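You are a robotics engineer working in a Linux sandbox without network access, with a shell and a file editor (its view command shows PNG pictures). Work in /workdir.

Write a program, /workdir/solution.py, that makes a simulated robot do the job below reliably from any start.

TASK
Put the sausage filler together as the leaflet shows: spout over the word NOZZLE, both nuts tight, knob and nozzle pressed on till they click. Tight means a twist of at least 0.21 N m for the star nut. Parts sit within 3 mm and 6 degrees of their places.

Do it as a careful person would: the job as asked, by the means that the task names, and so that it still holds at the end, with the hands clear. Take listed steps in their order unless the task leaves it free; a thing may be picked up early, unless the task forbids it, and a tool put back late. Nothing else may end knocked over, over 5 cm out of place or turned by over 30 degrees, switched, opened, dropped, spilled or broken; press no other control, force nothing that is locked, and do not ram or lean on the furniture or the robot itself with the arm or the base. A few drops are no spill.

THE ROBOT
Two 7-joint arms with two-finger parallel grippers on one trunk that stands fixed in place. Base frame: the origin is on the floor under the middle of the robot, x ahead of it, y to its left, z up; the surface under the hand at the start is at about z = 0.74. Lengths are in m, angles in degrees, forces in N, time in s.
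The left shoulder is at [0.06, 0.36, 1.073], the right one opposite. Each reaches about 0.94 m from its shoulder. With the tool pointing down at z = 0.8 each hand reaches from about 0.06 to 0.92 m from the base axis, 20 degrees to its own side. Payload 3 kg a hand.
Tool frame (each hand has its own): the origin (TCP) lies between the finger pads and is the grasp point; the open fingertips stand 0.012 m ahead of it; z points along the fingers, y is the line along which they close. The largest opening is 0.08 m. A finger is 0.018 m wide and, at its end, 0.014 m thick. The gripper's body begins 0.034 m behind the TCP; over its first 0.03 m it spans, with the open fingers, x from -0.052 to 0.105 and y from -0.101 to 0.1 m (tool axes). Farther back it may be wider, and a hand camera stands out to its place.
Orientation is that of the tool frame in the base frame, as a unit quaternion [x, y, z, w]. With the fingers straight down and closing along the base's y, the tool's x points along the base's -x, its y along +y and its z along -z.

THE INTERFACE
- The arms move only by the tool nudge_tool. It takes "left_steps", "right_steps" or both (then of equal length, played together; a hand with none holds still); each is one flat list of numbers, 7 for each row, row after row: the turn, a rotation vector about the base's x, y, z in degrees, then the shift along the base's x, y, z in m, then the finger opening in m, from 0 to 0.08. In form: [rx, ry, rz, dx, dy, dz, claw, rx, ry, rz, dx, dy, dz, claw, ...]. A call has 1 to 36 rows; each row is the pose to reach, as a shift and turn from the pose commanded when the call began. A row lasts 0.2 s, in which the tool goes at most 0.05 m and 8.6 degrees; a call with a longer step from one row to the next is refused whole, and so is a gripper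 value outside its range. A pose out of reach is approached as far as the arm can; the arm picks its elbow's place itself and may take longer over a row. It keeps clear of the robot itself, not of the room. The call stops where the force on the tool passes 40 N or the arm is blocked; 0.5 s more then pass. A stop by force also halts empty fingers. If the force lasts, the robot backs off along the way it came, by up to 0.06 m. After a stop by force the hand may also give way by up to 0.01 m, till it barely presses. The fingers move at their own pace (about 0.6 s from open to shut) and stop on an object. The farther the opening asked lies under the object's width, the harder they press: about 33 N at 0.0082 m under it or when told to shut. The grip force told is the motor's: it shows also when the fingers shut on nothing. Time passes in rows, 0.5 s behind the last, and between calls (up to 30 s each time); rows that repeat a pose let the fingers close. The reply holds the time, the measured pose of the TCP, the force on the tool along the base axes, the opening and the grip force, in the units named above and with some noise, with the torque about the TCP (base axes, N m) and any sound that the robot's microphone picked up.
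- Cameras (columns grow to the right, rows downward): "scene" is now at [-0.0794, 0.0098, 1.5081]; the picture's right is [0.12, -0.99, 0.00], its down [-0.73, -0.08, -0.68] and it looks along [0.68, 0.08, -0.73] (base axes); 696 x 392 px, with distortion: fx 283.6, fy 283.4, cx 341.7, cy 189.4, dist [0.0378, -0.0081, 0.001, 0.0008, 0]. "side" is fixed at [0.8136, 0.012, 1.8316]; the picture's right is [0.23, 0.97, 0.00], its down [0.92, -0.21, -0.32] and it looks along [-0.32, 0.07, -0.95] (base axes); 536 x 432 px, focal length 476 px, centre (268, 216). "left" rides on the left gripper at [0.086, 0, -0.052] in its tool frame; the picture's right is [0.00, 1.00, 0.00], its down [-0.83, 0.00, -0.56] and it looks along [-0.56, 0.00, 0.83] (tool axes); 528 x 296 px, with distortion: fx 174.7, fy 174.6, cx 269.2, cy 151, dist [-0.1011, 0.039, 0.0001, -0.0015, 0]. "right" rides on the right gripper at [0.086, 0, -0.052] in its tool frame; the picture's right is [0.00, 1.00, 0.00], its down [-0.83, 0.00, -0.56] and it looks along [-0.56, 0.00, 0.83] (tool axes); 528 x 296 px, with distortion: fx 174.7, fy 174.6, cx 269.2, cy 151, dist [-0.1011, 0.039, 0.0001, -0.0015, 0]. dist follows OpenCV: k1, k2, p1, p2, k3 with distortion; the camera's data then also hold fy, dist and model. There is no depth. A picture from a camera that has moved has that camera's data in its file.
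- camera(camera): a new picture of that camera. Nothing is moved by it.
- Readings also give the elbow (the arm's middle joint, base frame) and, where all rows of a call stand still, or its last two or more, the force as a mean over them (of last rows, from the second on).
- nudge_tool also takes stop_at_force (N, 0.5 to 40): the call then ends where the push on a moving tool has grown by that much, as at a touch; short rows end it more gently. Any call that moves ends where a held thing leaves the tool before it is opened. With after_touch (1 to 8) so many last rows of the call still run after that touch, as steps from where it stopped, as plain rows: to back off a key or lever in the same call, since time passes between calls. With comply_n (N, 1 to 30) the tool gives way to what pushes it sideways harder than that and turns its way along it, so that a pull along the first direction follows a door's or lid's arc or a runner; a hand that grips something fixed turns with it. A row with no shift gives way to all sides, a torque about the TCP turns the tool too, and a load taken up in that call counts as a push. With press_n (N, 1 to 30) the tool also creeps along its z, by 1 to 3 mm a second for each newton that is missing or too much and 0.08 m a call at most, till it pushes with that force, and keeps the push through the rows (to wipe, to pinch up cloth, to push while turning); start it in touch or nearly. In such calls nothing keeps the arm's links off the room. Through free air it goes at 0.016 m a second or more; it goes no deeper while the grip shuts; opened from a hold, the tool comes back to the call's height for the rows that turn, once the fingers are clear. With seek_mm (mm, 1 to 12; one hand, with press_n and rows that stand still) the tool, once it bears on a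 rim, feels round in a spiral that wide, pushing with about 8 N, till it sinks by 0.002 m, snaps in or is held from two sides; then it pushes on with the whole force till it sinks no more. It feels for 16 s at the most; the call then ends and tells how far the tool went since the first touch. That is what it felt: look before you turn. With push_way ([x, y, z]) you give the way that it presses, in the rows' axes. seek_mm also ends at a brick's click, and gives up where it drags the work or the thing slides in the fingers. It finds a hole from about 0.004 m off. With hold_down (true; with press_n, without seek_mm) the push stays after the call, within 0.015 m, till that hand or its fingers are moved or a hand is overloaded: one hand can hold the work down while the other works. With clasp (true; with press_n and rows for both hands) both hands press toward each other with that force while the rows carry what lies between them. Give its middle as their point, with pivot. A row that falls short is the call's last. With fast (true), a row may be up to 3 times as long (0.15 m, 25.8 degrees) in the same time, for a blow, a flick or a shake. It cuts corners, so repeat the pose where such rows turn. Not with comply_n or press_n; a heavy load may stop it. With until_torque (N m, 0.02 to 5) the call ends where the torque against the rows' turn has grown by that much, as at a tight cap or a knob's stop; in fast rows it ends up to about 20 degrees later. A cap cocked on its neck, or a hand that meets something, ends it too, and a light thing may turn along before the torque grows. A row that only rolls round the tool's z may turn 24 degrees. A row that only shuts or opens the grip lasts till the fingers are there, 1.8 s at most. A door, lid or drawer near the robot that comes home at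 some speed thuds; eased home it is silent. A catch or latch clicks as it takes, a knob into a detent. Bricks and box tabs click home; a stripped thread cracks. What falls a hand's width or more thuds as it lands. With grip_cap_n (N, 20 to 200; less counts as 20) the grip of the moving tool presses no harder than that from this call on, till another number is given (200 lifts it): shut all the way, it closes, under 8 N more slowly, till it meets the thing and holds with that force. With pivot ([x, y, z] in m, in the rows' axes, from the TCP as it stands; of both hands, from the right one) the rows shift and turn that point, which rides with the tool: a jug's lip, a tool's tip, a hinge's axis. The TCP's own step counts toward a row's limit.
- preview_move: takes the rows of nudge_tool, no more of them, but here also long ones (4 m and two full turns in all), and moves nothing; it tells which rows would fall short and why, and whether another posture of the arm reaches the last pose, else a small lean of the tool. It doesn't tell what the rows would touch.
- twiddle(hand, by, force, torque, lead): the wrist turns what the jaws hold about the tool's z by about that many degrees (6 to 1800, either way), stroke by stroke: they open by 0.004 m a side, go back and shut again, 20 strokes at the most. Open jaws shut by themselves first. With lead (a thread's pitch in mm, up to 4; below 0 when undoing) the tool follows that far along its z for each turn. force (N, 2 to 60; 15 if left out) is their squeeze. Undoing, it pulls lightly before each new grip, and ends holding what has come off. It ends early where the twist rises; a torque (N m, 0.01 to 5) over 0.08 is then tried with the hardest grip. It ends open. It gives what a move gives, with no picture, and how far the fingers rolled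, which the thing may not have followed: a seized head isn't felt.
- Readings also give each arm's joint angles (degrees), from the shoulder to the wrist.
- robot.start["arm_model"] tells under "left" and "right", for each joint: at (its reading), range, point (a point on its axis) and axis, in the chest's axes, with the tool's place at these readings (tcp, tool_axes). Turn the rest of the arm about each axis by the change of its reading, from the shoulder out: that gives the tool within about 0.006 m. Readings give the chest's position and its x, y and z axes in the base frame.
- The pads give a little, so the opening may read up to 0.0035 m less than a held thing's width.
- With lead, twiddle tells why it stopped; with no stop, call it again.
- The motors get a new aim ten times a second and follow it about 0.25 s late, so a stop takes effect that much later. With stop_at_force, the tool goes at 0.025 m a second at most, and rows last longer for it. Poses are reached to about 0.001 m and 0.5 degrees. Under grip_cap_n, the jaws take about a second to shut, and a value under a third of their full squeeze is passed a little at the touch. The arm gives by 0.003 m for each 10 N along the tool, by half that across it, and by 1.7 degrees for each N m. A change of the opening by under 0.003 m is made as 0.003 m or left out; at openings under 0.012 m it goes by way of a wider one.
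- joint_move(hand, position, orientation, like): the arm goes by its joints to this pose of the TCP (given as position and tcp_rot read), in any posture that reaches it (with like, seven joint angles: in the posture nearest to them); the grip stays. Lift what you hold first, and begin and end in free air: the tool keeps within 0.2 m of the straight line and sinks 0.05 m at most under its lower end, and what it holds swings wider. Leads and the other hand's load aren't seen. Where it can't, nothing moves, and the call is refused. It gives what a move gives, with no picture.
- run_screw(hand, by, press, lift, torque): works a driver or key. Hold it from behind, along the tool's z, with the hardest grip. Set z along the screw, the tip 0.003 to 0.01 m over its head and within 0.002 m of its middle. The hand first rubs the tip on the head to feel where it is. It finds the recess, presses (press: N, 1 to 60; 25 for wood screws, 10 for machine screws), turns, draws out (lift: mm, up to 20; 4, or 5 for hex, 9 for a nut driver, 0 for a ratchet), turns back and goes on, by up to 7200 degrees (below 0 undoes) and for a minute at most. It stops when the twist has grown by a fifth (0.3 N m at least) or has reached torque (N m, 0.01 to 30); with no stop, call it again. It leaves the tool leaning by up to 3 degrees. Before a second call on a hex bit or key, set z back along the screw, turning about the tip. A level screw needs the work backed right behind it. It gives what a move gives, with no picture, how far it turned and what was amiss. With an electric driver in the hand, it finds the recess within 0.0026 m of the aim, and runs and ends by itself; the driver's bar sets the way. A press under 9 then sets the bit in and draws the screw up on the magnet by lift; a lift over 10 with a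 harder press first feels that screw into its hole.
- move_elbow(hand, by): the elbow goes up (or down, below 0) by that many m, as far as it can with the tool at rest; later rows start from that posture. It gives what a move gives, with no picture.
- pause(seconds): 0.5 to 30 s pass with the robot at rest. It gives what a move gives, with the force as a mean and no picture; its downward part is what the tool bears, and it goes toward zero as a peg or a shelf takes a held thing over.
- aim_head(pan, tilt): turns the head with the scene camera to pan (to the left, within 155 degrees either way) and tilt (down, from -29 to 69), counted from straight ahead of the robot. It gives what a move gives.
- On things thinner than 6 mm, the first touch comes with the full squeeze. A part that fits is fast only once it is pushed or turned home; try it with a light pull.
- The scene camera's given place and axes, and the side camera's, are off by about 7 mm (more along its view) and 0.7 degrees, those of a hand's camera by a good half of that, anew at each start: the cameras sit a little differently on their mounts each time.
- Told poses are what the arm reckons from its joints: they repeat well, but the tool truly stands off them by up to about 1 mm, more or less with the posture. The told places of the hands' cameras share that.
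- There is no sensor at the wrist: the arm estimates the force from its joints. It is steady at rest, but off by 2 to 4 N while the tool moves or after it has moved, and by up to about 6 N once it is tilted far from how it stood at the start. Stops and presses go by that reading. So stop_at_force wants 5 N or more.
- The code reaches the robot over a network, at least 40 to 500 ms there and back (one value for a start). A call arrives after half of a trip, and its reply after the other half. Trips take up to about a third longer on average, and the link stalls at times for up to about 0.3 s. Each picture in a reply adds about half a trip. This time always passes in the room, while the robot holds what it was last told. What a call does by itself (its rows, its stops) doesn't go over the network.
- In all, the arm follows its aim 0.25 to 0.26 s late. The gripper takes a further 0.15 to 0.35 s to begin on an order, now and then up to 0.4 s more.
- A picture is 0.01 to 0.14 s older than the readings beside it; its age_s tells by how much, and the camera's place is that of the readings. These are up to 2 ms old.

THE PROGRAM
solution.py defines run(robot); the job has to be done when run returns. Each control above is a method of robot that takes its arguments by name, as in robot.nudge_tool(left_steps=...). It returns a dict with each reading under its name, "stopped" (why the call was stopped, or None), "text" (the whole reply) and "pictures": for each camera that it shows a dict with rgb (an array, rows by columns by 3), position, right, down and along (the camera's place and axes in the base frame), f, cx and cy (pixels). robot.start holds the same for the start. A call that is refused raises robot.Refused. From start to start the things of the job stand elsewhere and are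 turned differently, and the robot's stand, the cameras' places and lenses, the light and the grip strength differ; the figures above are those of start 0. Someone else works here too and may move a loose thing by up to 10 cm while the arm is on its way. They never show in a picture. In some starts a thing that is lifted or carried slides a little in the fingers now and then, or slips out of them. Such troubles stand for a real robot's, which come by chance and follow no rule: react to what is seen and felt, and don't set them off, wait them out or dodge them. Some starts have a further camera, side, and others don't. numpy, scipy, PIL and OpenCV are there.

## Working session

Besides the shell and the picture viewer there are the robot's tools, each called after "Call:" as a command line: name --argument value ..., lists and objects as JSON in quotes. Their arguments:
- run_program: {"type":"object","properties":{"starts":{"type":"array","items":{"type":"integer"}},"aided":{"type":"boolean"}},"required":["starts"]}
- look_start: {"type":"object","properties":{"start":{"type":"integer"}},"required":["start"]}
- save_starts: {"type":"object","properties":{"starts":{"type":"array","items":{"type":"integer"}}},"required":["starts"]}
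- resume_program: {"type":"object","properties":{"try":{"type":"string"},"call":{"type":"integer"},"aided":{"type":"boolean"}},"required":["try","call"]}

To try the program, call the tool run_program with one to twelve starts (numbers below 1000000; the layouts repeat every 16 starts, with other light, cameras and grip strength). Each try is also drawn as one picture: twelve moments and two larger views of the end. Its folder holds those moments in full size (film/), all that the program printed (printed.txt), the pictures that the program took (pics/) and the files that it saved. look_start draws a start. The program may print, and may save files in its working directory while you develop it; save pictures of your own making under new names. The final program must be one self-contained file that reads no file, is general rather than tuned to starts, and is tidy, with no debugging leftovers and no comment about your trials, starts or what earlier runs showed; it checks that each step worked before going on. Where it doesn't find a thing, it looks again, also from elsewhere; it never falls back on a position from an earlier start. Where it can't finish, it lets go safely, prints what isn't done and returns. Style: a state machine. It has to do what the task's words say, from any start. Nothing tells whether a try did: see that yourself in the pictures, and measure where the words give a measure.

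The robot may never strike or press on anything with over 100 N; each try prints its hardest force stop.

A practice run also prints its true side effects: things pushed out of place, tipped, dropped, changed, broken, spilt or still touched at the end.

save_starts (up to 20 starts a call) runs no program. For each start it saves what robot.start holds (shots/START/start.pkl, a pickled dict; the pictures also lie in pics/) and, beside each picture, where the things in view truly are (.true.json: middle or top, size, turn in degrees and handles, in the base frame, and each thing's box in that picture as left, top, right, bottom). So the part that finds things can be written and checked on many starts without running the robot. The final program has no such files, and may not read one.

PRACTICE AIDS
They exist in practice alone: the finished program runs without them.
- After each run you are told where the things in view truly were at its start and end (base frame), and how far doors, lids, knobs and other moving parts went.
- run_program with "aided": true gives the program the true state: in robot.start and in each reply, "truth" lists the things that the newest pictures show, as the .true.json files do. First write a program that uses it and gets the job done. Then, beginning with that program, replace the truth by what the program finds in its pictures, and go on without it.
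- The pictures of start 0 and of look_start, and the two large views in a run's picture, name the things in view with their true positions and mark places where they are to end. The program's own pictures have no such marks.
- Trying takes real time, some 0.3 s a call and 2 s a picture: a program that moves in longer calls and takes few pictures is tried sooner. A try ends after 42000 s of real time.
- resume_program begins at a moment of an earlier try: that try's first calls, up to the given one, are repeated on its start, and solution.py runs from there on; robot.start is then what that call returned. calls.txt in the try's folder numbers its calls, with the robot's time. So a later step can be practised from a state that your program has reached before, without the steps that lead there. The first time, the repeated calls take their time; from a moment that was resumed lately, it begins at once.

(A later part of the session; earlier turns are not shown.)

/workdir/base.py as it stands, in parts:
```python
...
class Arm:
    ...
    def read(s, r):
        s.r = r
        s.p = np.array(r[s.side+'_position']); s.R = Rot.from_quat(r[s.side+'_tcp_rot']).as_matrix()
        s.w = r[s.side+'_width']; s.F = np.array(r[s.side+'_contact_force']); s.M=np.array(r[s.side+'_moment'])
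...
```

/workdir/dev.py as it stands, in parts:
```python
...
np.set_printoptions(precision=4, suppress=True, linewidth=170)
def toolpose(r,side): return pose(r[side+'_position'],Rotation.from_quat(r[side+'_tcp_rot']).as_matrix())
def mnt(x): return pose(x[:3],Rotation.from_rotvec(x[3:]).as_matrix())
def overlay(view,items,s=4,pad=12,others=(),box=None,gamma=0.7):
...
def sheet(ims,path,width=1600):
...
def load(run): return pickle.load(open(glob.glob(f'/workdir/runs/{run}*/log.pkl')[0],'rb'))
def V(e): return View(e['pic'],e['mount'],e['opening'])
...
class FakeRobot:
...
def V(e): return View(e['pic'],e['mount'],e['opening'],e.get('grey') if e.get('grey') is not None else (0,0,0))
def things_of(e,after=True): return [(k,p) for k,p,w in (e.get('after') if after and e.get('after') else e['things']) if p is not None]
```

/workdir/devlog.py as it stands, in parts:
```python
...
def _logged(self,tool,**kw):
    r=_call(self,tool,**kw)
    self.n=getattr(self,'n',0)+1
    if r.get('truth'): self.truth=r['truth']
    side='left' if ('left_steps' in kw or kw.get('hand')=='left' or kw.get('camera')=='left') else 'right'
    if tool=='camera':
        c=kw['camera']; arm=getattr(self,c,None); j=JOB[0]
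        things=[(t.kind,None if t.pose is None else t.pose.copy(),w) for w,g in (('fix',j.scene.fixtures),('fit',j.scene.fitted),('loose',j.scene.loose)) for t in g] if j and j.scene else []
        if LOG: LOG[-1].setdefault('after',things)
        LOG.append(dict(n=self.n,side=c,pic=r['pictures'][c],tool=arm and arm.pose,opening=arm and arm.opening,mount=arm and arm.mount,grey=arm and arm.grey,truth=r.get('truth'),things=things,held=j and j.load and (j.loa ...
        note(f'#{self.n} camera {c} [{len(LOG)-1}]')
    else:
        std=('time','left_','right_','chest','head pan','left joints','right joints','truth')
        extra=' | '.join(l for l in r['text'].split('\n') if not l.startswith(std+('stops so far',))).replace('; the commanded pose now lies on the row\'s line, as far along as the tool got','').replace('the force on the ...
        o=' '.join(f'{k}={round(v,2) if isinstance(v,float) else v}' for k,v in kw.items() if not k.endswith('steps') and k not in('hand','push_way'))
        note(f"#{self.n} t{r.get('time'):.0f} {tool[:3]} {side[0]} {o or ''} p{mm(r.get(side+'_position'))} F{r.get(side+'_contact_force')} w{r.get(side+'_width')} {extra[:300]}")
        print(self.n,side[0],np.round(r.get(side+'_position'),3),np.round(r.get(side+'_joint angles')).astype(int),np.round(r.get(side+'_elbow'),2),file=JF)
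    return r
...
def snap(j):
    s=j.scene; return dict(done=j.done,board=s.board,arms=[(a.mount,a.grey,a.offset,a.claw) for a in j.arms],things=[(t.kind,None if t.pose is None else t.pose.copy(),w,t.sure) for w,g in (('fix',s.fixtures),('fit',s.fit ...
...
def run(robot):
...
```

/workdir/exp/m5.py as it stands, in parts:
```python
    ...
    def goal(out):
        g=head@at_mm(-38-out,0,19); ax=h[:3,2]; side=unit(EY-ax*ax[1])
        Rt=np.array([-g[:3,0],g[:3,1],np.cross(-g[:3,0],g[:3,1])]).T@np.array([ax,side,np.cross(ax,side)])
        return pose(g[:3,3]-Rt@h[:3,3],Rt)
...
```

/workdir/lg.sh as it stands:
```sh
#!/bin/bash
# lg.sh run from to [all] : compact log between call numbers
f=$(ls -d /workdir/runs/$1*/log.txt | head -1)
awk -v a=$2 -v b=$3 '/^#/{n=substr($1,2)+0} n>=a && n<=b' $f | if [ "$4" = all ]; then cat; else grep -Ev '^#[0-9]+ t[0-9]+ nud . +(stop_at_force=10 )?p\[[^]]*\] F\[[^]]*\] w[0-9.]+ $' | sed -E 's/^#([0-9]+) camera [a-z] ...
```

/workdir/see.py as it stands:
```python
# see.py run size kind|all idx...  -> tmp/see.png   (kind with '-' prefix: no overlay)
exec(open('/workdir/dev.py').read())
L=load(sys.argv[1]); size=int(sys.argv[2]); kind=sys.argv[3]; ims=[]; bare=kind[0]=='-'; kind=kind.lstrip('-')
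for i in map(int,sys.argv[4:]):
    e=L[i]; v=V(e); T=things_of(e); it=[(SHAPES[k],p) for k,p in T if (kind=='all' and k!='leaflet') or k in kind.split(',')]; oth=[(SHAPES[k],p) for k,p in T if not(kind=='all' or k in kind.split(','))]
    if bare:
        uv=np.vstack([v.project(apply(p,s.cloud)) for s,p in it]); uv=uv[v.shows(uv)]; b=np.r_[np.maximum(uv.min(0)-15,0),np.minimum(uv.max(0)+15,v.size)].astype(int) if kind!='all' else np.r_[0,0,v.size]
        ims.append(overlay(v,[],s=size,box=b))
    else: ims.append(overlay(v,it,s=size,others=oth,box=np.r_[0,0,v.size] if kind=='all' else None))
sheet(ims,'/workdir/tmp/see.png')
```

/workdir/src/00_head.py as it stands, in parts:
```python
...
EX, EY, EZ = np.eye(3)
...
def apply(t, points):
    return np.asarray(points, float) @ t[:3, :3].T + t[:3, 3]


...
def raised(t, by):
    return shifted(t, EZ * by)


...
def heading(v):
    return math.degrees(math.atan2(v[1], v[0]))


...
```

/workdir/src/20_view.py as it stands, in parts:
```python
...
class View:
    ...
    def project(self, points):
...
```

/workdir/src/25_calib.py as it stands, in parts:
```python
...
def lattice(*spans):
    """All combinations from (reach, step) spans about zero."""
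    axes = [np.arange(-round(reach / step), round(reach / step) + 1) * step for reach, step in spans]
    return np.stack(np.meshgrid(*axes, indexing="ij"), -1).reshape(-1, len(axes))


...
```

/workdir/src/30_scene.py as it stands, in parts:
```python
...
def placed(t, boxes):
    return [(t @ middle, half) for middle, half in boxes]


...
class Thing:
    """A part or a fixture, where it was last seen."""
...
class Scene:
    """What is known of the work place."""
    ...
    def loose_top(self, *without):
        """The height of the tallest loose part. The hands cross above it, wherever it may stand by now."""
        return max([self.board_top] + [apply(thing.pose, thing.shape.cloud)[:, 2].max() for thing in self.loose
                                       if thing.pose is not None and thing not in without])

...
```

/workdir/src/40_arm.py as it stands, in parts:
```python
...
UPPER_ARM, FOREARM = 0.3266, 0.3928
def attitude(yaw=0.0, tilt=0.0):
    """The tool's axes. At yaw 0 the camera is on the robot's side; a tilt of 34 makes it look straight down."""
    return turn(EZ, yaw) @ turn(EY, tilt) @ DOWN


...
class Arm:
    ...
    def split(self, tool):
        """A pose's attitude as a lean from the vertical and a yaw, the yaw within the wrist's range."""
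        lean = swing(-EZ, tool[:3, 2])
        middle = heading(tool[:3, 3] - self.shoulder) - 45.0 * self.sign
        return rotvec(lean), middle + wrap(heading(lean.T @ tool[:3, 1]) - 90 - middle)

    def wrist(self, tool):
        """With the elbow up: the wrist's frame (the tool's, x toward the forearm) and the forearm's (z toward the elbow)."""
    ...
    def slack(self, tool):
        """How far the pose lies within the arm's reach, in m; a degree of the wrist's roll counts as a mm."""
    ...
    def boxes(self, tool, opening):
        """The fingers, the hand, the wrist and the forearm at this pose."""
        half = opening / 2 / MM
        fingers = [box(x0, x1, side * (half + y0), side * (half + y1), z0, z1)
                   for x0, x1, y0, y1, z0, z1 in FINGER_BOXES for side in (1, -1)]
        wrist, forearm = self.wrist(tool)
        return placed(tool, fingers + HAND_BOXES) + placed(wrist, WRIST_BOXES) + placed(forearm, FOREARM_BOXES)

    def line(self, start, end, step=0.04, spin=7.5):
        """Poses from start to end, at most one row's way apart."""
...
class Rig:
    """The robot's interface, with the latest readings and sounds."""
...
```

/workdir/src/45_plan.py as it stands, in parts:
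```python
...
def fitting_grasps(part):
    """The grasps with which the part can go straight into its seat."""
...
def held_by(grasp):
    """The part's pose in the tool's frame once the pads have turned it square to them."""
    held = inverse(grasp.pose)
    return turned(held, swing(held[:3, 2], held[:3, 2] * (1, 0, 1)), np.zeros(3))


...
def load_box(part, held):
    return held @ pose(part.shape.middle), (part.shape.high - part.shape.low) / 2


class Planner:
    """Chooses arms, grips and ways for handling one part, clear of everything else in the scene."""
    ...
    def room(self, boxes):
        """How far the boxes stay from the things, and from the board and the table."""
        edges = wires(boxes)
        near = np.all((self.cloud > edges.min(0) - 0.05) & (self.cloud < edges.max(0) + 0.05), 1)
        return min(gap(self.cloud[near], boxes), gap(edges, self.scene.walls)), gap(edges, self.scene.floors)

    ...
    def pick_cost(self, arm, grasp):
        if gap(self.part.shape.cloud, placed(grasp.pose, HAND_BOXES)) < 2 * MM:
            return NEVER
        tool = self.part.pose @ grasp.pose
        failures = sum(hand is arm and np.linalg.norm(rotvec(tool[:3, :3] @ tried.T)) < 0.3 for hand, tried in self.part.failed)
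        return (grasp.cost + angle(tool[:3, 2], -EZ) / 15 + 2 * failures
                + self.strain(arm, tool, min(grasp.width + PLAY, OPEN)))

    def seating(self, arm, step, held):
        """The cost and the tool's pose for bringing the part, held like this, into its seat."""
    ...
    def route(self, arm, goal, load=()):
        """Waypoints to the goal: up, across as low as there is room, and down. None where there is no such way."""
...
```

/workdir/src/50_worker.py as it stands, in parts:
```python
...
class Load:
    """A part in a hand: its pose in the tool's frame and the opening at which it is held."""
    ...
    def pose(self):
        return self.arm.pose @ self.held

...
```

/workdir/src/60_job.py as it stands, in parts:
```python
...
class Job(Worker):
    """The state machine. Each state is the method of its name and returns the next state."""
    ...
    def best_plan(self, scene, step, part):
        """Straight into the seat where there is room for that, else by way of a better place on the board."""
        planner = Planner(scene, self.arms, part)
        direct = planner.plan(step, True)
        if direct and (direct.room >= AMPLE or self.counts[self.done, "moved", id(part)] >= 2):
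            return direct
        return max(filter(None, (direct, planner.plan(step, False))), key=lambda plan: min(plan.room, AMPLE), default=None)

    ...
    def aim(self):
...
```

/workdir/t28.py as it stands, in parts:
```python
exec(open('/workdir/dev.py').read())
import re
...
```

```bash
cd /workdir && export OMP_NUM_THREADS=1 && cat > t30.py <<'P'
exec(open('/workdir/dev.py').read())
L=load('024_start2'); rig=Rig(FakeRobot(2))
J={}
for l in open('runs/024_start2/joints.txt'):
    if l.startswith('wall'): continue
    w=l.replace('[',' ').replace(']',' ').split(); J[int(w[0])]=(w[1],np.array(w[5:12],float),np.array(w[12:15],float))
for i in (118,119,120,123,124,125,126):
    e=L[i]; a=getattr(rig,e['side']); n=max(k for k in J if k<e['n'] and J[k][0]==e['side'][0])
    t=e['tool']; print(i,e['n'],t[:3,3],'yaw',round(a.split(t)[1]),'head',round(heading(t[:3,3]-a.shoulder)),J[n][1],J[n][2], a.wrist(t)[1][:3,3]+a.wrist(t)[1][:3,2]*FOREARM)
P
python3 t30.py; ./lg.sh 024_start2 290 350 | cut -c1-200; awk '$1>=284 && $1<=312 && $2=="r"' runs/024_start2/joints.txt
```

```text
118 407 [ 0.3486 -0.2129  0.8754] yaw 50 head 27 [141.  48. -98. 164.  68.  52. -68.] [-0.06 -0.15  1.29] [ 0.0601 -0.3601  1.3995]
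119 409 [ 0.3485 -0.2128  0.8352] yaw 50 head 27 [132.  44. -86. 162.  76.  46. -73.] [-0.03 -0.14  1.3 ] [ 0.1104 -0.3344  1.3946]
120 411 [ 0.3483 -0.2135  0.7996] yaw 49 head 27 [123.  44. -75. 160.  84.  42. -77.] [ 0.   -0.12  1.29] [ 0.1564 -0.3111  1.3812]
123 423 [ 0.495  -0.017   0.9734] yaw 75 head 38 [114.  43. -84. 120.  48.  64. -69.] [ 0.05 -0.12  1.3 ] [ 0.1566 -0.2837  1.3755]
124 426 [ 0.4937 -0.0164  0.9667] yaw 75 head 38 [113.  43. -83. 121.  48.  64. -69.] [ 0.05 -0.12  1.3 ] [ 0.1593 -0.2814  1.3741]
125 433 [ 0.4946 -0.0142  0.9983] yaw 255 head 39 [115.  42. -87. 119.  47.  68. 112.] [ 0.04 -0.13  1.3 ] [ 0.15   -0.2887  1.3788]
126 437 [ 0.4947 -0.0169  1.0935] yaw 233 head 38 [ 101.   92. -120.  107.   81.  120.  118.] [ 0.07 -0.04  1.1 ] [ 0.1261 -0.3075  1.3885]
[84] follow bush [0.54, 0.55] [366.7 -111.5 765.] ax[-1. -0.002 0.022] yaw-11.2 err[-1. -1. -1.] tilt89/90
#293 t560 nud r sf=7.0 p[348.1 -111.1 768.3] F[1.6, -0.4, -0.6] w0.0465 
#295 t564 nud r sf=11 p[347.8 -110.6 808.2] F[1.0, 0.0, -2.8] w0.0267 
[85] load 0.64 [10.5 0.2 16.2] ax[-0.652 -0.005 -0.758] yaw-1.0 err[-0. -2. -1.] tilt89/90
== SET_DOWN step5 bush
[86] load 0.60 [10.6 0.1 16.2] ax[-0.655 -0.01 -0.756] yaw-0.6 err[-0. -1. 0.] tilt10/10
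[87] load 0.66 [10.5 0.1 16.3] ax[-0.658 -0.011 -0.753] yaw-0.5 err[0. -2. -0.] tilt10/10
#302 t579 nud r sf=6 p[354.3 -111.4 773.5] F[0.8, 0.3, 2.4] w0.0267 TOUCH
#305 t584 nud r sf=12 p[354.5 -112. 818.7] F[-1.0, -0.2, 0.6] w0.0397 
== PLAN step5 after call 305
== SEARCH step5 bush
[88]
[89]
[90] closely bush True 0.08 [353.6 -114.5 752.1] yaw-0.7 err[-0. -2. 0.] tilt0/0
== PLAN step5 after call 312
== PICK step5 bush right direct=True cost8.2 room22 lean0 w28
[91] follow bush [0.62, 0.62] [353.3 -114.8 752.1] yaw-0.9 err[-1. -2. 0.] tilt0/0
[92] follow bush [0.62, 0.62] [353.3 -114.7 752.1] yaw-1.1 err[-1. -2. 0.] tilt0/0
[93] follow bush [0.63, 0.63] [353.3 -114.6 752.1] yaw-1.1 err[-1. -2. 0.] tilt0/0
#322 t612 nud r sf=7.0 p[353.5 -113.7 779.2] F[0.3, 0.5, 1.6] w0.0468 
#324 t616 nud r sf=11 p[353.7 -113.9 819.2] F[-0.2, -0.4, 0.1] w0.0264 
[94] load 0.67 [-1.6 0. 27.5] ax[0.002 -0.001 -1.] yaw-119.9 err[0. -0. -1.] tilt0/0
== AIM step5 bush
[95] load 0.61 [-2.2 0. 27.8] ax[0.008 -0.002 -1.] yaw-119.8 err[1. 0. -1.] tilt0/0
 stand True [0.49, 0.49] [495.5 -71. 751.7] yaw-0.1 err[1. -1. 1.] tilt0/0 tyaw0.0
 stand True [0.49, 0.49] [495.6 -71. 751.7] yaw-0.1 err[1. -1. 1.] tilt0/0 tyaw0.0
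 base [495.7 -71.6 806.2] yaw-30.5
[96] load 0.58 [-2. 0.1 27.7] ax[0.007 -0.003 -1.] yaw-119.7 err[0. 1. -1.] tilt0/0
 stand True [0.5, 0.5] [495. -70.5 751.7] yaw-0.1 err[0. -1. 1.] tilt0/0 tyaw0.0
 stand True [0.49, 0.49] [495.3 -70.8 751.7] yaw-0.1 err[0. -1. 1.] tilt0/0 tyaw0.0
 base [495.4 -71.5 806.2] yaw-30.5
[97] load 0.60 [-2.2 0. 27.8] ax[0.009 -0.004 -1.] yaw-119.6 err[1. 0. -1.] tilt0/0
 stand True [0.5, 0.5] [495.1 -70.9 751.7] yaw-0.3 err[0. -1. 1.] tilt0/0 tyaw0.0
 stand True [0.49, 0.49] [495.2 -70.9 751.8] yaw-0.2 err[0. -1. 1.] tilt0/0 tyaw0.0
 base [495.3 -71.6 806.3] yaw-30.6
== INSERT step5 bush
#336 t637 nud r sf=7.0 p[494.5 -71.6 950.5] F[1.2, 1.1, 0.4] w0.0264 
#337 t638 nud r sf=7.0 p[494.6 -71.3 949.] F[1.2, 2.1, -0.4] w0.0264 TOUCH
 left 7.7 [-0.5 0.7]
 left 7.7 [-0.5 0.7]
#338 t640 nud r press_n=22.0 p[495.3 -70.9 940.] F[-2.2, -0.3, 19.6] w0.0264 
#339 t641 nud r press_n=22.0 p[495.3 -70.8 940.] F[-1.3, -0.3, 21.1] w0.0264 
[98] load 0.50 [-2.1 0.1 26.8] ax[0.013 -0.004 -1.] yaw-119.6 err[0. 0. -1.] tilt1/0
#343 t647 nud r sf=12 p[494.4 -72.4 987.2] F[0.4, 0.4, 0.1] w0.0394 
== CHECK step5 bush
[99]
[100]
[101] stand True [0.57, 0.57] [494.9 -71.2 751.7] yaw0.2 err[-0. -1. 1.] tilt0/0 tyaw0.0
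 locate bush 0.26 off [-0.6 0.2 0.3] ax[0.001 -0.013 1.] yaw-0.2 3
 check PLAN err[0. -1. -1.] tilt0/0
== PLAN step6 after call 348
== PICK step6 nut right direct=True cost3.5 room47 lean0 w31
284 r [ 0.349 -0.11   0.931] [ 25 -18  25 165 -99  31 -38] [ 0.02 -0.34  1.4 ]
285 r [ 0.348 -0.11   0.869] [  25   -3   27  162 -110   41  -24] [ 0.1  -0.3   1.39]
287 r [ 0.349 -0.111  0.829] [  24    7   26  160 -119   46  -17] [ 0.15 -0.28  1.38]
289 r [ 0.348 -0.111  0.794] [  25   16   26  158 -124   52  -11] [ 0.19 -0.26  1.36]
291 r [ 0.348 -0.11   0.794] [  24   15   25  158 -124   48  -13] [ 0.19 -0.27  1.36]
292 r [ 0.348 -0.111  0.793] [  24   15   25  158 -123   48  -13] [ 0.19 -0.26  1.36]
293 r [ 0.348 -0.111  0.768] [  24   21   24  156 -127   52  -10] [ 0.21 -0.25  1.34]
294 r [ 0.348 -0.111  0.768] [  24   21   24  156 -127   52  -10] [ 0.21 -0.25  1.34]
295 r [ 0.348 -0.111  0.808] [  24   11   26  159 -122   46  -14] [ 0.17 -0.27  1.37]
297 r [ 0.354 -0.112  0.878] [ 114  -37 -100  158 -118   12   60] [ 0.22 -0.51  1.32]
298 r [ 0.354 -0.111  0.833] [ 122  -47 -111  155 -128   20   64] [ 0.26 -0.53  1.27]
300 r [ 0.355 -0.111  0.785] [ 127  -56 -119  152 -138   26   66] [ 0.29 -0.55  1.22]
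302 r [ 0.354 -0.111  0.774] [ 127  -58 -121  152 -141   28   66] [ 0.29 -0.55  1.2 ]
303 r [ 0.354 -0.112  0.774] [ 127  -58 -121  152 -141   27   66] [ 0.29 -0.55  1.2 ]
304 r [ 0.354 -0.112  0.774] [ 127  -58 -121  152 -141   27   66] [ 0.29 -0.55  1.2 ]
305 r [ 0.354 -0.112  0.819] [ 123  -50 -113  155 -132   23   65] [ 0.27 -0.54  1.25]
306 r [ 0.347 -0.125  0.878] [117 -31 -84 155 -50  46  16] [ 0.2  -0.46  1.35]
308 r [ 0.338 -0.082  0.878] [150 -24 -97 145 -58  66 -23] [ 0.22 -0.36  1.36]
309 r [ 0.338 -0.082  0.874] [152 -25 -99 145 -59  66 -22] [ 0.22 -0.35  1.36]
311 r [ 0.34  -0.111  0.878] [115 -22 -81 157 -34  36  64] [ 0.18 -0.42  1.37]
```

```bash
cd /workdir && export OMP_NUM_THREADS=1 && cat >> dev.py <<'P'
def job_at(run,i,after=True):
    """a Job as it stood after picture i of the run"""
    L=load(run); k=int(run.split('start')[1])%16; j=Job(FakeRobot(k)); e=L[i]
    S=pickle.load(open(glob.glob(f'/workdir/runs/{run}*/snap.pkl')[0],'rb')); s=S[max([n for n in S if n<=e['n']] or [min(S)])]
    g={w:[] for w in('fix','fit','loose')}
    for kind,p,w in (e['after'] if after and e.get('after') else e['things']): g[w].append(Thing(kind,p))
    sc=Scene(s['board'],g['fix'][0].pose,g['fit'][0].pose); sc.fixtures,sc.fitted,sc.loose,sc.stand=g['fix'],g['fit'],g['loose'],g['fit'][0]
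    j.scene=sc; j.done=len(sc.fitted)-1
    for a in j.arms: put(a,e['tool'] if a.side==e['side'] else pose([0.62,0.58*a.sign,1.07],attitude()),e['opening'] if a.side==e['side'] else 0.08)
    j.hand=getattr(j.rig,e['side'])
    if e['held']:
        part=min([t for t in sc.loose if t.kind==e['held'][0]],key=lambda t:np.linalg.norm(t.middle-e['tool'][:3,3])); j.load=Load(j.hand,part,e['held'][1]); j.part=part; j.hand.claw=0.0
    return j
def put(a,t,opening=None):
    R=a.rig.readings; R[a.side+'_position']=t[:3,3].copy(); R[a.side+'_tcp_rot']=Rotation.from_matrix(t[:3,:3]).as_quat(); a.offset=np.zeros(3)
    R[a.side+'_joint angles']=[0,20,0,100,0,60,a.sign*(a.split(t)[1]-heading(t[:3,3]-a.shoulder))]
    if opening is not None: R[a.side+'_width']=opening; a.claw=opening
P
./lg.sh 024_start3 40 100 | cut -c1-200 | head -60; ./lg.sh 024_start6 280 345 | cut -c1-170 | grep -v follow | head -50
```

```text
[16] follow head [0.51, 0.51] [710.2 201.8 752.7] yaw-0.5 err[1. 2. 1.] tilt0/90 tyaw0.0
[17] follow head [0.46, 0.45] [710. 201.5 752.7] yaw-0.7 err[1. 2. 1.] tilt0/90 tyaw0.0
[18] follow head [0.38, 0.39] [709.9 201.5 752.7] yaw-1.2 err[0. 2. 1.] tilt0/90 tyaw0.0
#47 t107 nud l sf=7.0 p[743. 199.8 800.6] F[0.1, 1.1, 0.7] w0.0243 
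#49 t111 nud l sf=11 p[742.9 199.8 841.1] F[-0.7, 0.2, -1.9] w0.0 the held thing left the tool; the commanded pose is now the measured one
!! SETBACK the head slipped out of the fingers
== RECOVER step0 head
#51 t116 nud l sf=12 p[742.9 200. 886.6] F[-0.1, 0.4, 0.2] w0.018 
== PLAN step0 after call 51
== SEARCH step0 head
[19]
[20]
[21]
[22]
[23]
[24] closely head True 0.05 [752.2 192.9 752.7] yaw-34.8 err[1. 1. 1.] tilt0/90 tyaw-35.0
== PLAN step0 after call 69
== PICK step0 head left direct=True cost7.2 room45 lean0 w5
[25] follow head [0.47, 0.47] [751.8 193.4 752.7] yaw-35.5 err[0. 1. 1.] tilt0/90 tyaw-35.0
[26] follow head [0.41, 0.42] [751.7 193.3 752.7] yaw-35.6 err[0. 1. 1.] tilt0/90 tyaw-35.0
[27] follow head [0.37, 0.39] [751.7 193.1 752.7] yaw-35.9 err[0. 1. 1.] tilt0/90 tyaw-35.0
#79 t166 nud l sf=7.0 p[778.5 173.3 800.2] F[-0.2, 0.4, -0.4] w0.024 
#81 t170 nud l sf=11 p[778.5 173.6 839.8] F[-1.3, 0.5, -3.9] w0.005 
[28] load 0.35 [-0.5 -32. 48.3] ax[-0.01 -0.006 -1.] yaw90.0 err[-1. 1. -0.] tilt1/91 tyaw-35.0
== AIM step0 head
!! SETBACK the left hand has no free way
== RECOVER step0 head
== SET_DOWN step0 head
[29] load 0.33 [1.9 -31.4 49.1] ax[-0.011 -0.01 -1.] yaw91.4 err[0. 3. 1.] tilt0/90 tyaw35.0
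[30] load 0.36 [1.5 -30.7 49.6] ax[-0.012 -0.014 -1.] yaw91.2 err[0. 4. 2.] tilt1/90 tyaw35.0
#89 t184 nud l sf=6 p[594.9 95.2 802.1] F[-0.4, 0.2, -0.5] w0.0045 TOUCH
#92 t190 nud l sf=12 p[593.9 95.1 847.7] F[0.4, 0.6, -0.5] w0.0185 
== PLAN step0 after call 92
== SEARCH step0 head
[31]
[32]
[33] closely head True 0.34 [567.5 80.2 752.7] yaw32.9 err[2. 2. 1.] tilt0/90 tyaw35.0
== PLAN step0 after call 99
== PICK step0 head right direct=True cost6.0 room50 lean0 w5
#280 t507 nud r sf=11 p[670.8 -176.2 822.2] F[1.1, -1.5, -4.6] w0.0359 
[87] load 0.61 [-27.2 0.1 16.6] ax[0. 0.001 -1.] yaw-90.2 err[-1. 1. -0.] tilt0/0
== SET_DOWN step4 bar
[88] load 0.67 [-27.7 0.1 16.8] ax[0.005 0.003 -1.] yaw-90.1 err[0. 1. -1.] tilt0/0
[89] load 0.66 [-27.5 -0. 16.4] ax[0.014 0.003 -1.] yaw-89.9 err[-0. 1. -1.] tilt1/1
#286 t514 nud r sf=6 p[601.6 -163.5 779.] F[2.3, -0.5, -3.2] w0.0359 TOUCH
#289 t519 nud r sf=12 p[602. -163.1 825.] F[0.3, -0.7, -2.2] w0.049 
== PLAN step4 after call 289
== SEARCH step4 bar
[90]
[91]
[92] closely bar True 0.25 [624.1 -148.6 759.5] ax[-0.002 -0.161 0.987] yaw-60.5 err[-1. 0. -1.] tilt9/9
== PLAN step4 after call 296
== PICK step4 bar right direct=False cost4.2 room47 lean9 w36
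#306 t542 nud r sf=7.0 p[646.5 -139.5 775.7] F[0.7, 1.3, 1.5] w0.0549 
#308 t546 nud r sf=11 p[646.7 -139.4 816.] F[-0.2, -0.8, -3.6] w0.0359 
[96] load 0.66 [25.2 0. 14.3] ax[-0.002 0. -1.] yaw-90.1 err[-1. 1. -0.] tilt10/10
== SET_DOWN step4 bar
[97] load 0.63 [25.2 0. 14.4] ax[-0.001 -0. -1.] yaw-90.0 err[-1. 1. -1.] tilt0/0
[98] load 0.69 [25. 0.1 14.8] ax[0.02 -0.001 -1.] yaw-89.9 err[-1. 0. -0.] tilt1/1
#314 t553 nud r sf=6 p[638.1 -127.9 779.5] F[2.6, -0.9, -1.9] w0.0359 TOUCH
#317 t558 nud r sf=12 p[637.8 -128.5 825.] F[-0.2, -1.4, -0.7] w0.049 
== PLAN step4 after call 317
== SEARCH step4 bar
[99]
[100]
[101] closely bar True 0.05 [624.8 -147.9 760.7] ax[-0.011 -0.145 0.989] yaw150.9 err[-0. 1. -0.] tilt8/8
== PLAN step4 after call 323
== PICK step4 bar left direct=True cost11.0 room25 lean8 w36
!! SETBACK the left hand has no free way
== RECOVER step4 bar
#326 t576 nud l sf=15 p[620.4 579.8 1115.5] F[1.1, -0.7, -0.8] w0.0797 
== PLAN step4 after call 326
== SEARCH step4 bar
[102]
[103]
[104] closely bar True 0.05 [624.5 -147.6 760.4] ax[-0.005 -0.15 0.989] yaw150.9 err[-1. 1. -1.] tilt9/8
== PLAN step4 after call 335
== PICK step4 bar left direct=True cost13.0 room25 lean9 w36
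!! SETBACK the left hand has no free way
== RECOVER step4 bar
#338 t602 nud l sf=15 p[619.6 580.2 1114.8] F[1.1, 0.1, -2.2] w0.0797 
== PLAN step4 after call 338
== SEARCH step4 bar
[105]
[106]
```

```bash
cd /workdir && ./lg.sh 024_start7 95 300 | cut -c1-200 | grep -v "^ *stand\|^ *base\|\] stand" | head -120
```

```text
[34]
[35]
[36] closely head True 0.33 [505.7 120.5 750.4] yaw-55.4 err[-0. 0. -1.] tilt0/90 tyaw-57.0
== PLAN step0 after call 100
== PICK step0 head left direct=True cost5.8 room45 lean0 w5
[37] follow head [0.44, 0.44] [504.9 120.2 750.4] yaw-57.4 err[-1. 0. -1.] tilt0/90 tyaw-57.0
[38] follow head [0.35, 0.35] [504.5 120.1 750.4] yaw-57.6 err[-1. 0. -1.] tilt0/90 tyaw-57.0
[39] follow head [0.31, 0.31] [503.8 120.2 750.4] yaw-58.1 err[-2. 0. -1.] tilt0/90 tyaw-57.0
#109 t267 nud l sf=7.0 p[520.5 93. 799.] F[0.9, 0.3, 2.8] w0.0238 
#111 t272 nud l sf=11 p[520.6 93. 837.3] F[-0.8, -0.3, -2.6] w0.0047 
[40] load 0.37 [1.7 -32.5 46.9] ax[-0.032 -0.002 -0.999] yaw90.5 err[1. 1. -0.] tilt2/91 tyaw-54.0
== AIM step0 head
#113 t274 nud l p[520.4 93. 928.7] F[-1.1, 0.3, -1.1] w0.0 the held thing left the tool; the commanded pose is now the measured one
!! SETBACK the head slipped out of the fingers
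== RECOVER step0 head
#115 t280 nud l sf=12 p[520.6 92.8 974.1] F[-0.8, -0.7, -1.1] w0.0179 
== PLAN step0 after call 115
== SEARCH step0 head
[41]
[42]
[43] closely head True 0.07 [505.9 116.9 751.5] ax[-0.038 0.051 0.998] yaw-55.0 err[-1. -1. -1.] tilt4/90 tyaw-55.0
== PLAN step0 after call 123
== PICK step0 head left direct=True cost6.1 room47 lean4 w5
[44] follow head [0.46, 0.46] [505.7 118. 751.] ax[-0.001 0.019 1.] yaw-55.1 err[-0. -1. -1.] tilt1/90 tyaw-55.0
[45] follow head [0.4, 0.42] [505.8 118.6 751.3] ax[-0.009 0.006 1.] yaw-55.6 err[-0. -1. -0.] tilt1/90 tyaw-55.0
[46] follow head [0.33, 0.32] [505.5 118.6 751.3] ax[-0.009 0.007 1.] yaw-56.3 err[-1. -1. -0.] tilt1/90 tyaw-55.0
#133 t318 nud l sf=7.0 p[522.4 92.4 799.6] F[-0.9, -0.4, -0.9] w0.0234 
#135 t323 nud l sf=11 p[521.9 92. 839.4] F[-0.2, -0.2, -2.7] w0.0047 
[47] load 0.37 [1.2 -32.7 47.6] ax[-0.025 0.002 -1.] yaw89.1 err[1. 0. 1.] tilt2/91 tyaw-54.0
== AIM step0 head
#137 t325 nud l p[522.2 92.6 1013.9] F[-0.8, -1.0, -0.8] w0.0 heard: thud | the held thing left the tool; the commanded pose is now the measured one
!! SETBACK the head slipped out of the fingers
== RECOVER step0 head
#139 t330 nud l sf=12 p[522.3 92.5 1058.7] F[-0.3, 0.0, -0.9] w0.0179 
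== PLAN step0 after call 139
== SEARCH step0 head
 closely head False 0.57 [506.6 119.4 966.1] ax[-0.032 -0.005 0.999] yaw-55.7 err[-5. 9. 214.] tilt2/90 tyaw-47.0
[48]
[49]
[50]
[51]
[52]
[53]
[54]
[55]
[56]
[57]
[58]
[60]
[61]
[62] closely head True 0.33 [512. 111.6 750.4] yaw-46.0 err[-0. 0. -1.] tilt0/90 tyaw-47.0
== PLAN step0 after call 180
== PICK step0 head left direct=True cost5.7 room28 lean0 w5
[63] follow head [0.46, 0.46] [511.4 111.2 750.4] yaw-46.7 err[-1. -0. -1.] tilt0/90 tyaw-47.0
[64] follow head [0.39, 0.38] [511. 111.3 750.4] yaw-47.6 err[-1. 0. -1.] tilt0/90 tyaw-47.0
[65] follow head [0.33, 0.31] [510.4 111.1 750.4] yaw-47.8 err[-2. -0. -1.] tilt0/90 tyaw-47.0
#189 t443 nud l sf=7.0 p[532.2 88.2 798.4] F[-0.4, 0.2, -0.4] w0.0242 
!! SETBACK the fingers didn't shut on the head
== RECOVER step0 head
#192 t450 nud l sf=15 p[531.6 88.6 843.1] F[-0.8, -0.5, -1.0] w0.0261 
== PLAN step0 after call 192
== SEARCH step0 head
[66]
[67]
[68] closely head True 0.33 [514.9 107.8 750.4] yaw-44.6 err[0. 0. -1.] tilt0/90 tyaw-46.0
== PLAN step0 after call 200
== PICK step0 head right direct=True cost6.4 room50 lean0 w5
[69] follow head [0.43, 0.43] [513.9 107.9 750.4] yaw-44.1 err[-1. 0. -1.] tilt0/90 tyaw-46.0
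[70] follow head [0.34, 0.33] [513.9 108.4 750.4] yaw-44.1 err[-1. 1. -1.] tilt0/90 tyaw-46.0
[71] follow head [0.32, 0.31] [514.1 108.5 750.4] yaw-43.9 err[-0. 1. -1.] tilt0/90 tyaw-46.0
#211 t494 nud r sf=7.0 p[491.8 132.7 798.3] F[-0.2, 0.8, 2.4] w0.0238 
#213 t499 nud r sf=11 p[492. 132.9 838.2] F[-0.3, 0.6, -3.3] w0.0047 
[72] load 0.31 [-0.2 -32.8 47.3] ax[-0.022 0.002 -1.] yaw-91.9 err[-0. -0. -1.] tilt1/90 tyaw-43.0
== AIM step0 head
[73] load 0.33 [0.6 -32.4 47.1] ax[-0.029 0.001 -1.] yaw-91.3 err[-1. 1. -0.] tilt1/89 tyaw-1.0
[74] load 0.33 [1.8 -32.2 47.] ax[-0.043 0.001 -0.999] yaw-91.3 err[-1. -0. -1.] tilt1/90 tyaw0.0
[75] load 0.35 [2. -32.2 47.2] ax[-0.048 -0. -0.999] yaw-91.7 err[-0. -0. -1.] tilt0/89 tyaw0.0
== INSERT step0 head
#227 t526 nud r sf=7.0 p[612.9 31.4 821.3] F[-1.3, -0.6, -2.1] w0.0047 
#228 t528 nud r sf=7.0 p[613.6 31.9 818.3] F[-1.3, -0.6, 0.0] w0.0047 TOUCH
 left 4.1 [0.3 0.5]
#229 t536 nud r press_n=8.0 seek_mm=4 p[610.5 30.1 814.5] F[0.2, 1.0, -2.7] w0.0051 the right tool went since the first touch: [-0.0025, -0.0017, -0.0033] | it sank and bears again, or is he
[76] load 0.33 [1.2 -32.3 47.1] ax[-0.041 0. -0.999] yaw-92.5 err[-1. 1. -1.] tilt2/92 tyaw0.0
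 left 1.6 [-1. -0.2]
 left 1.6 [-1. -0.2]
#232 t540 nud r press_n=8.0 p[610.5 31.1 814.4] F[-2.9, 0.6, 5.3] w0.0047 
[77] load 0.32 [1.4 -32.2 47.1] ax[-0.04 0.001 -0.999] yaw-92.7 err[-0. 0. -1.] tilt2/92 tyaw0.0
#236 t548 nud r sf=12 p[608.7 28. 857.6] F[-0.6, 0.7, -0.3] w0.0179 
== CHECK step0 head
[78]
[79]
 locate head 0.29 off [0.5 -0.6 1.] ax[-0.017 0.018 1.] yaw-0.5 3
 check PINCH err[0. -1. -1.] tilt0/90 tyaw0.0
== PINCH step0 head
== PLAN step1 after call 254
== PICK step1 ring left direct=True cost7.8 room38 lean0 w7
[81] follow ring [0.71, 0.7] [494. 250.9 762.9] yaw6.5 err[-1. 1. 3.] tilt0/0
[82] follow ring [0.51, 0.53] [494.3 251.2 762.9] yaw5.5 err[-1. 1. 3.] tilt0/0
[83] follow ring [0.52, 0.53] [494.9 251.2 762.9] yaw3.7 err[-0. 1. 3.] tilt0/0
#263 t612 nud l sf=7.0 p[519.8 260.4 777.3] F[-0.3, -1.0, 0.3] w0.0261 
#264 t613 nud l p[519.4 260.3 778.2] F[-0.4, -0.1, -0.1] w0.0 the force on the tool passed its limit at 42 N ; the commanded pose is now the measured one
!! SETBACK the fingers didn't shut on the ring
== RECOVER step1 ring
#266 t618 nud l sf=15 p[519.3 260.3 822.9] F[0.1, -1.1, -0.9] w0.0121 
== PLAN step1 after call 266
== SEARCH step1 ring
[84]
[85]
[86] closely ring True 0.48 [498.3 252.1 758.4] yaw-0.8 err[-1. -1. -1.] tilt0/0
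== PLAN step1 after call 273
== PICK step1 ring left direct=True cost7.9 room16 lean0 w7
[87] follow ring [0.71, 0.71] [497.6 251.7 758.4] yaw-1.2 err[-1. -1. -1.] tilt0/0
[88] follow ring [0.47, 0.54] [498.8 251.9 758.4] yaw-2.1 err[-0. -1. -1.] tilt0/0
[89] follow ring [0.5, 0.52] [499.8 251.8 758.4] yaw-4.8 err[1. -1. -1.] tilt0/0
#282 t648 nud l sf=7.0 p[502.3 279. 772.9] F[-0.3, -0.8, 0.6] w0.0261 
#284 t653 nud l sf=11 p[501.8 278.7 812.5] F[-0.4, 0.4, -0.4] w0.007 
[90] load 0.58 [-1.6 -26.2 12.9] ax[0.01 0.006 -1.] yaw178.8 err[2. -1. 0.] tilt1/1
== AIM step1 ring
[91] load 0.57 [-1.4 -26. 13.4] ax[0.007 0.004 -1.] yaw178.8 err[-1. -1. 0.] tilt0/1
#289 t667 nud l sf=10 p[670.5 32.2 853.2] F[-0.2, -0.2, -0.1] w0.0 the held thing left the tool; the commanded pose is now the measured one
```

```bash
cd /workdir && ./lg.sh 024_start7 187 192 all | cut -c1-220; ./lg.sh 024_start7 286 312 all| cut -c1-200 | head -50; ls runs/024_start7 runs/024_start7/film | head -40; grep -n "left the tool" runs/024_start7/calls.txt | head -3
```

```text
#187 t438 nud l sf=10 p[531.6 88.1 822.8] F[0.4, -0.1, 0.2] w0.0242 
#188 t439 nud l sf=10 p[531.7 88.1 823.7] F[0.3, -0.1, -0.2] w0.0242 
#189 t443 nud l sf=7.0 p[532.2 88.2 798.4] F[-0.4, 0.2, -0.4] w0.0242 
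#190 t445 nud l p[532.1 88.5 798.9] F[-0.1, 1.3, 2.1] w0.014 
!! SETBACK the fingers didn't shut on the head
== RECOVER step0 head
#191 t447 nud l p[531.9 88.2 798.] F[-0.7, 0.5, 0.5] w0.0261 
#192 t450 nud l sf=15 p[531.6 88.6 843.1] F[-0.8, -0.5, -1.0] w0.0261 
== PLAN step0 after call 192
== SEARCH step0 head
#286 t658 nud l p[620.8 31.5 978.5] F[-0.4, -1.6, -0.8] w0.0066 
#287 camera left [91]
 load 0.57 [-1.4 -26. 13.4] ax[0.007 0.004 -1.] yaw178.8 err[-1. -1. 0.] tilt0/1
 stand True [0.47, 0.47] [645.1 30. 750.9] yaw-0.0 err[0. 0. 0.] tilt0/0 tyaw0.0
 stand True [0.47, 0.47] [645.1 30.1 751.] yaw0.0 err[0. 0. 0.] tilt0/0 tyaw0.0
 base [645.5 29.5 767.] yaw0.0
#288 t661 nud l p[671.4 31.2 978.5] F[-0.6, 0.0, -0.7] w0.0066 
#289 t667 nud l sf=10 p[670.5 32.2 853.2] F[-0.2, -0.2, -0.1] w0.0 the held thing left the tool; the commanded pose is now the measured one
!! SETBACK the ring slipped out of the fingers
== RECOVER step1 ring
#290 t669 nud l p[670.3 32.2 853.5] F[-0.3, -0.3, -0.1] w0.0199 
#291 t672 nud l sf=12 p[670.6 32.7 897.8] F[-0.7, -0.7, -0.9] w0.0199 
== PLAN step1 after call 291
== SEARCH step1 ring
 closely ring False 0.44 [645.1 30.2 839.6] ax[-0.003 0.002 1.] yaw-88.5 err[5. 9. 25.] tilt0/20
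#292 t678 nud l p[586.1 370.4 1044.7] F[0.8, -0.8, 0.9] w0.08 
#293 camera left [92]
#294 t681 nud l p[637.6 363.8 1045.3] F[-0.5, -1.5, -0.2] w0.08 
#295 t683 nud l p[636.9 363.5 1041.3] F[0.0, -1.1, 0.8] w0.08 
#296 camera left [93]
#297 t688 nud l p[552. 347.4 1041.9] F[0.8, -0.2, -0.4] w0.08 
#298 camera left [94]
#299 t692 nud l p[652.8 124.2 1044.] F[1.4, -0.5, -0.1] w0.08 
#300 camera left [95]
#301 t696 nud l p[531.8 110.8 1044.4] F[0.8, -0.2, 0.7] w0.08 
#302 t698 nud l p[531.6 111.1 1025.2] F[0.9, -1.0, 1.1] w0.08 
#303 camera left [96]
#304 t701 nud l p[522.4 151.4 1056.8] F[-0.9, -1.4, -0.4] w0.08 
#305 camera left [97]
#306 t705 nud l p[620.1 580.7 1070.2] F[-0.3, -2.0, -0.2] w0.08 
#307 t709 nud r p[588.1 -309.1 1070.6] F[-1.1, 1.3, 1.1] w0.0796 
#308 t711 nud r p[588.4 -308.5 1044.5] F[0.0, 0.3, 2.1] w0.0796 
#309 camera right [98]
#310 t714 nud r p[639.4 -302.2 1044.7] F[-0.8, 0.3, 1.9] w0.0796 
#311 t716 nud r p[638. -301.4 1042.8] F[-0.6, 0.7, 2.0] w0.0796 
#312 camera right [99]
runs/024_start7:
calls.txt
film
film.png
joints.txt
log.pkl
log.txt
pics
printed.txt
snap.pkl
solution.py

runs/024_start7/film:
00_0s.png
01_35s.png
02_99s.png
03_135s.png
04_202s.png
05_284s.png
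06_406s.png
07_567s.png
08_784s.png
09_920s.png
10_1077s.png
11_1246s.png
```

```bash
cd /workdir && export OMP_NUM_THREADS=1 && python3 see.py 024_start7 500 -head 65 66 92 93 94 95 2>&1 | tail -3
```

```text
(no output)
```

```bash
cd /workdir && export OMP_NUM_THREADS=1 && cat > t31.py <<'P'
exec(open('/workdir/dev.py').read())
L=load('024_start7'); ims=[]
for i in (95,96,97,101,102):
    e=L[i]; v=V(e); st=[p for k,p in things_of(e) if k=='stand'][0]
    uv=v.project(apply(st,lattice((0.06,0.06),(0.06,0.06),(0,1))+EZ*0.05)); b=np.r_[np.maximum(uv.min(0)-5,0),np.minimum(uv.max(0)+5,v.size)].astype(int)
    ims.append(overlay(v,[],s=310,box=b))
sheet(ims,'/workdir/tmp/see.png')
print([t for t in L[96]['truth'] if 'ring' in t['name']])
P
python3 t31.py
```

```text
[{'name': 'sealing ring', 'centre': [0.64, 0.021, 0.817], 'size': [0.06, 0.06, 0.005], 'yaw': -171.0, 'tilt': 20, 'foot_top_z': [0.8, 0.833]}]
```

View /workdir/tmp/see.png

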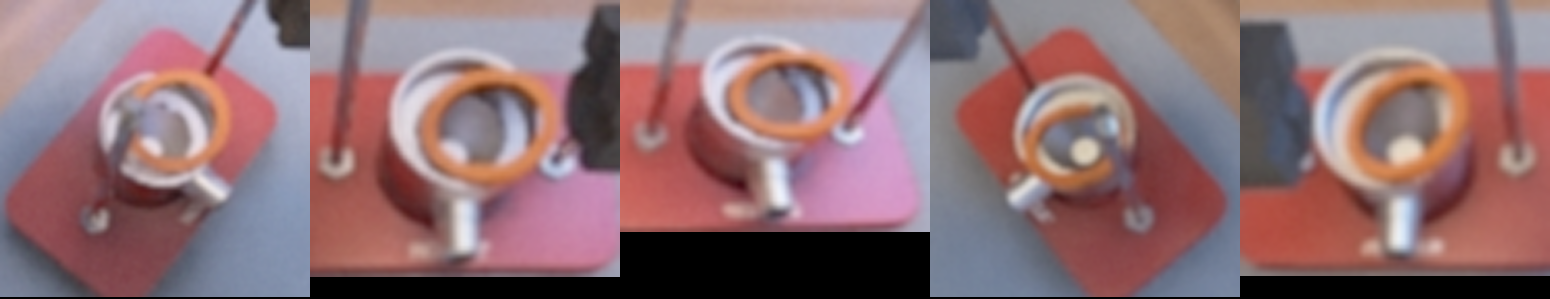

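```bash
cd /workdir && export OMP_NUM_THREADS=1 && cat > t32.py <<'P'
exec(open('/workdir/dev.py').read())
def prof(j,arm,goal,load):
    P=Planner(j.scene,j.arms,j.load and j.load.part); start=arm.pose
    print('start',start[:3,3],arm.split(start)[1],'goal',goal[:3,3],arm.split(goal)[1],arm.slack(goal))
    for h in (0.98,1.02,1.06):
        over=[raised(t,h-t[2,3]) for t in (start,goal)]
        print(h,[(round(min(P.room(arm.boxes(t,max(arm.claw,arm.opening))+placed(t,load)))*1e3),round(arm.slack(t)*1e3)) for t in over[:1]+arm.line(*over,0.06,24)])
    print(P.route(arm,goal,load) is not None)
j=job_at('024_start3',28); j.travel=lambda arm,goal,*a,**k: (prof(j,arm,goal,[load_box(j.load.part,j.load.held)] if j.load else []),1/0)
try: j.aim()
except ZeroDivisionError: pass
j=job_at('024_start6',101); part=[t for t in j.scene.loose if t.kind=='bar'][0]; c=j.best_plan(j.scene,j.step,part); put(j.rig.right,pose([.62,-.58,1.07],attitude()))
tool=part.pose@c.grasp.pose; print(c.arm.side,c.cost,j.scene.stand.pose[:3,3]); prof(j,c.arm,raised(tool,max(j.scene.loose_top()+0.03-tool[2,3],0.1)),[])
j=job_at('024_start6',83); part=[t for t in j.scene.loose if t.kind=='bar'][0]; P=Planner(j.scene,j.arms,part); print(part.pose[:3,3],j.done)
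for a in j.arms:
    for g in fitting_grasps(part): 
        c,t=P.seating(a,j.step,held_by(g)); print(a.side,round(P.pick_cost(a,g),1),round(c,1),round(a.slack(part.pose@g.pose),3),round(a.slack(t),3),round(a.slack(raised(t,0.102)),3))
P
python3 t32.py
```

```text
start [0.7784 0.1743 0.8401] -125.99869059311186 goal [ 0.7795 -0.0192  1.0154] -89.90060774763077 -0.03610466722377936
0.98 [(50, 41), (50, 27), (27, 11), (-9, -8), (17, -30)]
1.02 [(50, 32), (50, 19), (41, 3), (31, -16), (36, -37)]
1.06 [(50, 22), (50, 9), (50, -7), (50, -26), (50, -47)]
False
left 10.979267850640252 [0.645  0.1311 0.7525]
start [0.62 0.58 1.07] -1.0658141036401503e-14 goal [ 0.6418 -0.1199  0.8801] 60.62890720577994 0.011759070873824499
0.98 [(50, 136), (50, 125), (50, 114), (50, 103), (50, 91), (50, 80), (24, 69), (0, 58), (25, 48), (43, 38), (50, 29), (50, 21), (50, 9)]
1.02 [(50, 136), (50, 126), (50, 114), (50, 103), (50, 91), (50, 80), (50, 69), (31, 58), (49, 48), (50, 39), (50, 30), (50, 21), (50, 1)]
1.06 [(50, 136), (50, 126), (50, 114), (50, 103), (50, 92), (50, 80), (50, 69), (50, 59), (50, 49), (50, 39), (50, 30), (50, 22), (50, -9)]
False
[ 0.6694 -0.1493  0.7671] 4
left inf 4.6 -0.013 0.139 0.126
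left inf 3.4 -0.013 0.13 0.109
left inf 4.6 -0.029 0.139 0.126
left inf 3.4 -0.055 0.13 0.109
right 4.3 inf 0.13 0.003 -0.014
right 7.3 inf 0.115 -0.024 -0.041
right 5.2 inf 0.009 0.003 -0.014
right 7.9 inf 0.009 -0.024 -0.041
```

```bash
cd /workdir && ./lg.sh 024_start4 25 75 | cut -c1-230 | head -50; ./lg.sh 024_start4 240 262 | cut -c1-200 | grep -v "^ *stand\|^ *base"
```

```text
[10]
[11]
[12] stock stand True [645.1 -20.1 754.] yaw0.1
 stock leaflet True [892.2 55.2 743.2] yaw1.7
 stock bar rests True [670.8 -299.2 754.] yaw0.1
 stock ring rests True [494.4 199.2 754.] yaw0.0
 stock holder True [495.6 -219.3 754.] yaw-2.1
 stock bar True [670.8 -299.2 768.] yaw0.1
 stock ring True [494.4 199.2 762.] yaw1.0
 stock head True [659.7 199.2 754.] yaw-2.5
 stock barrel True [710.5 297.3 754.] yaw-3.3
 stock plunger True [583. 352. 754.] yaw0.2
 stock nozzle False [785. -106.3 757.] ax[-0.145 0.985 -0.096] yaw98.4
 stock knob True [486.9 -26.9 754.] yaw1.3
 stock bush True [588.5 -295.2 754.] yaw-0.5
 stock nut True [721.3 -266.3 754.] yaw46.0
 stock nut True [572.7 -419.1 754.] yaw60.5
== PLAN step0 after call 29
== SEARCH step0 nozzle
[13]
[14]
[15] closely nozzle True 0.48 [785.6 -105.5 757.] ax[-0.154 0.983 -0.096] yaw98.9 err[0. 0. 2.] tilt96/95
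== PLAN step0 after call 39
== DRAG step0 nozzle
[16] follow nozzle [0.75, 0.75] [784.7 -105.9 757.] ax[-0.151 0.984 -0.096] yaw98.8 err[-1. 0. 2.] tilt95/95
[17] follow nozzle [0.63, 0.69] [784.6 -105.8 757.] ax[-0.163 0.982 -0.096] yaw99.4 err[-1. -0. 2.] tilt95/95
[18] follow nozzle [0.59, 0.6] [783.8 -105.9 757.] ax[-0.158 0.983 -0.096] yaw99.1 err[-2. -0. 2.] tilt95/95
#48 t122 nud r sf=7.0 p[780.3 -99.6 780.7] F[-0.5, 0.8, 0.3] w0.0 TOUCH
#49 t129 nud r press_n=6.0 p[790.4 -254.8 758.1] F[-2.7, 6.7, 6.4] w0.0 
== PLAN step0 after call 51
== SEARCH step0 nozzle
[19]
[20]
[21]
[22]
[23]
[24] closely nozzle True 0.51 [787.2 -105. 757.] ax[-0.33 0.939 -0.096] yaw109.4 err[0. 1. 2.] tilt96/95
== PLAN step0 after call 68
== PICK step0 head left direct=False cost4.1 room22 lean0 w5
[25] follow head [0.41, 0.42] [659.1 199.8 754.] yaw-0.0 err[-0. -0. 3.] tilt0/90 tyaw0.0
[26] follow head [0.38, 0.37] [658.9 199.9 754.] yaw1.1 err[-1. -0. 3.] tilt0/90 tyaw0.0
[72] load 0.68 [-1.1 0.1 169.7] ax[-0.008 -0.001 -1.] yaw150.1 err[-0. -2. -0.] tilt0/1
[73] load 0.68 [-1.2 0.2 169.8] ax[-0.008 -0.001 -1.] yaw150.2 err[-1. -3. -0.] tilt0/1
== INSERT step3 plunger
#250 t582 nud l sf=7.0 p[643.8 -20.4 1075.4] F[0.4, -0.2, -0.3] w0.0094 TOUCH
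 left 98.0 [0.3 0.4]
 left 98.0 [0.3 0.4]
 left 98.0 [0.3 0.4]
#251 t585 nud l press_n=28.0 p[643.8 -21.4 1038.7] F[1.0, -0.1, 9.2] w0.0094 
#252 t588 nud l press_n=28.0 p[644.7 -21.5 998.4] F[0.6, -0.3, 10.3] w0.0094 
#253 t591 nud l press_n=28.0 p[646. -22.5 975.6] F[-0.1, 0.3, 25.8] w0.0094 
#254 t594 nud l press_n=28.0 p[646.2 -22.8 975.] F[-0.9, 0.6, 26.7] w0.0094 
[74] load 0.60 [-1.8 0.4 169.2] ax[-0.009 -0.004 -1.] yaw150.3 err[2. -5. -0.] tilt1/0
#258 t602 nud l sf=12 p[643.7 -20.2 1015.8] F[0.3, -1.2, -1.4] w0.0224 
== CHECK step3 plunger
[75]
```

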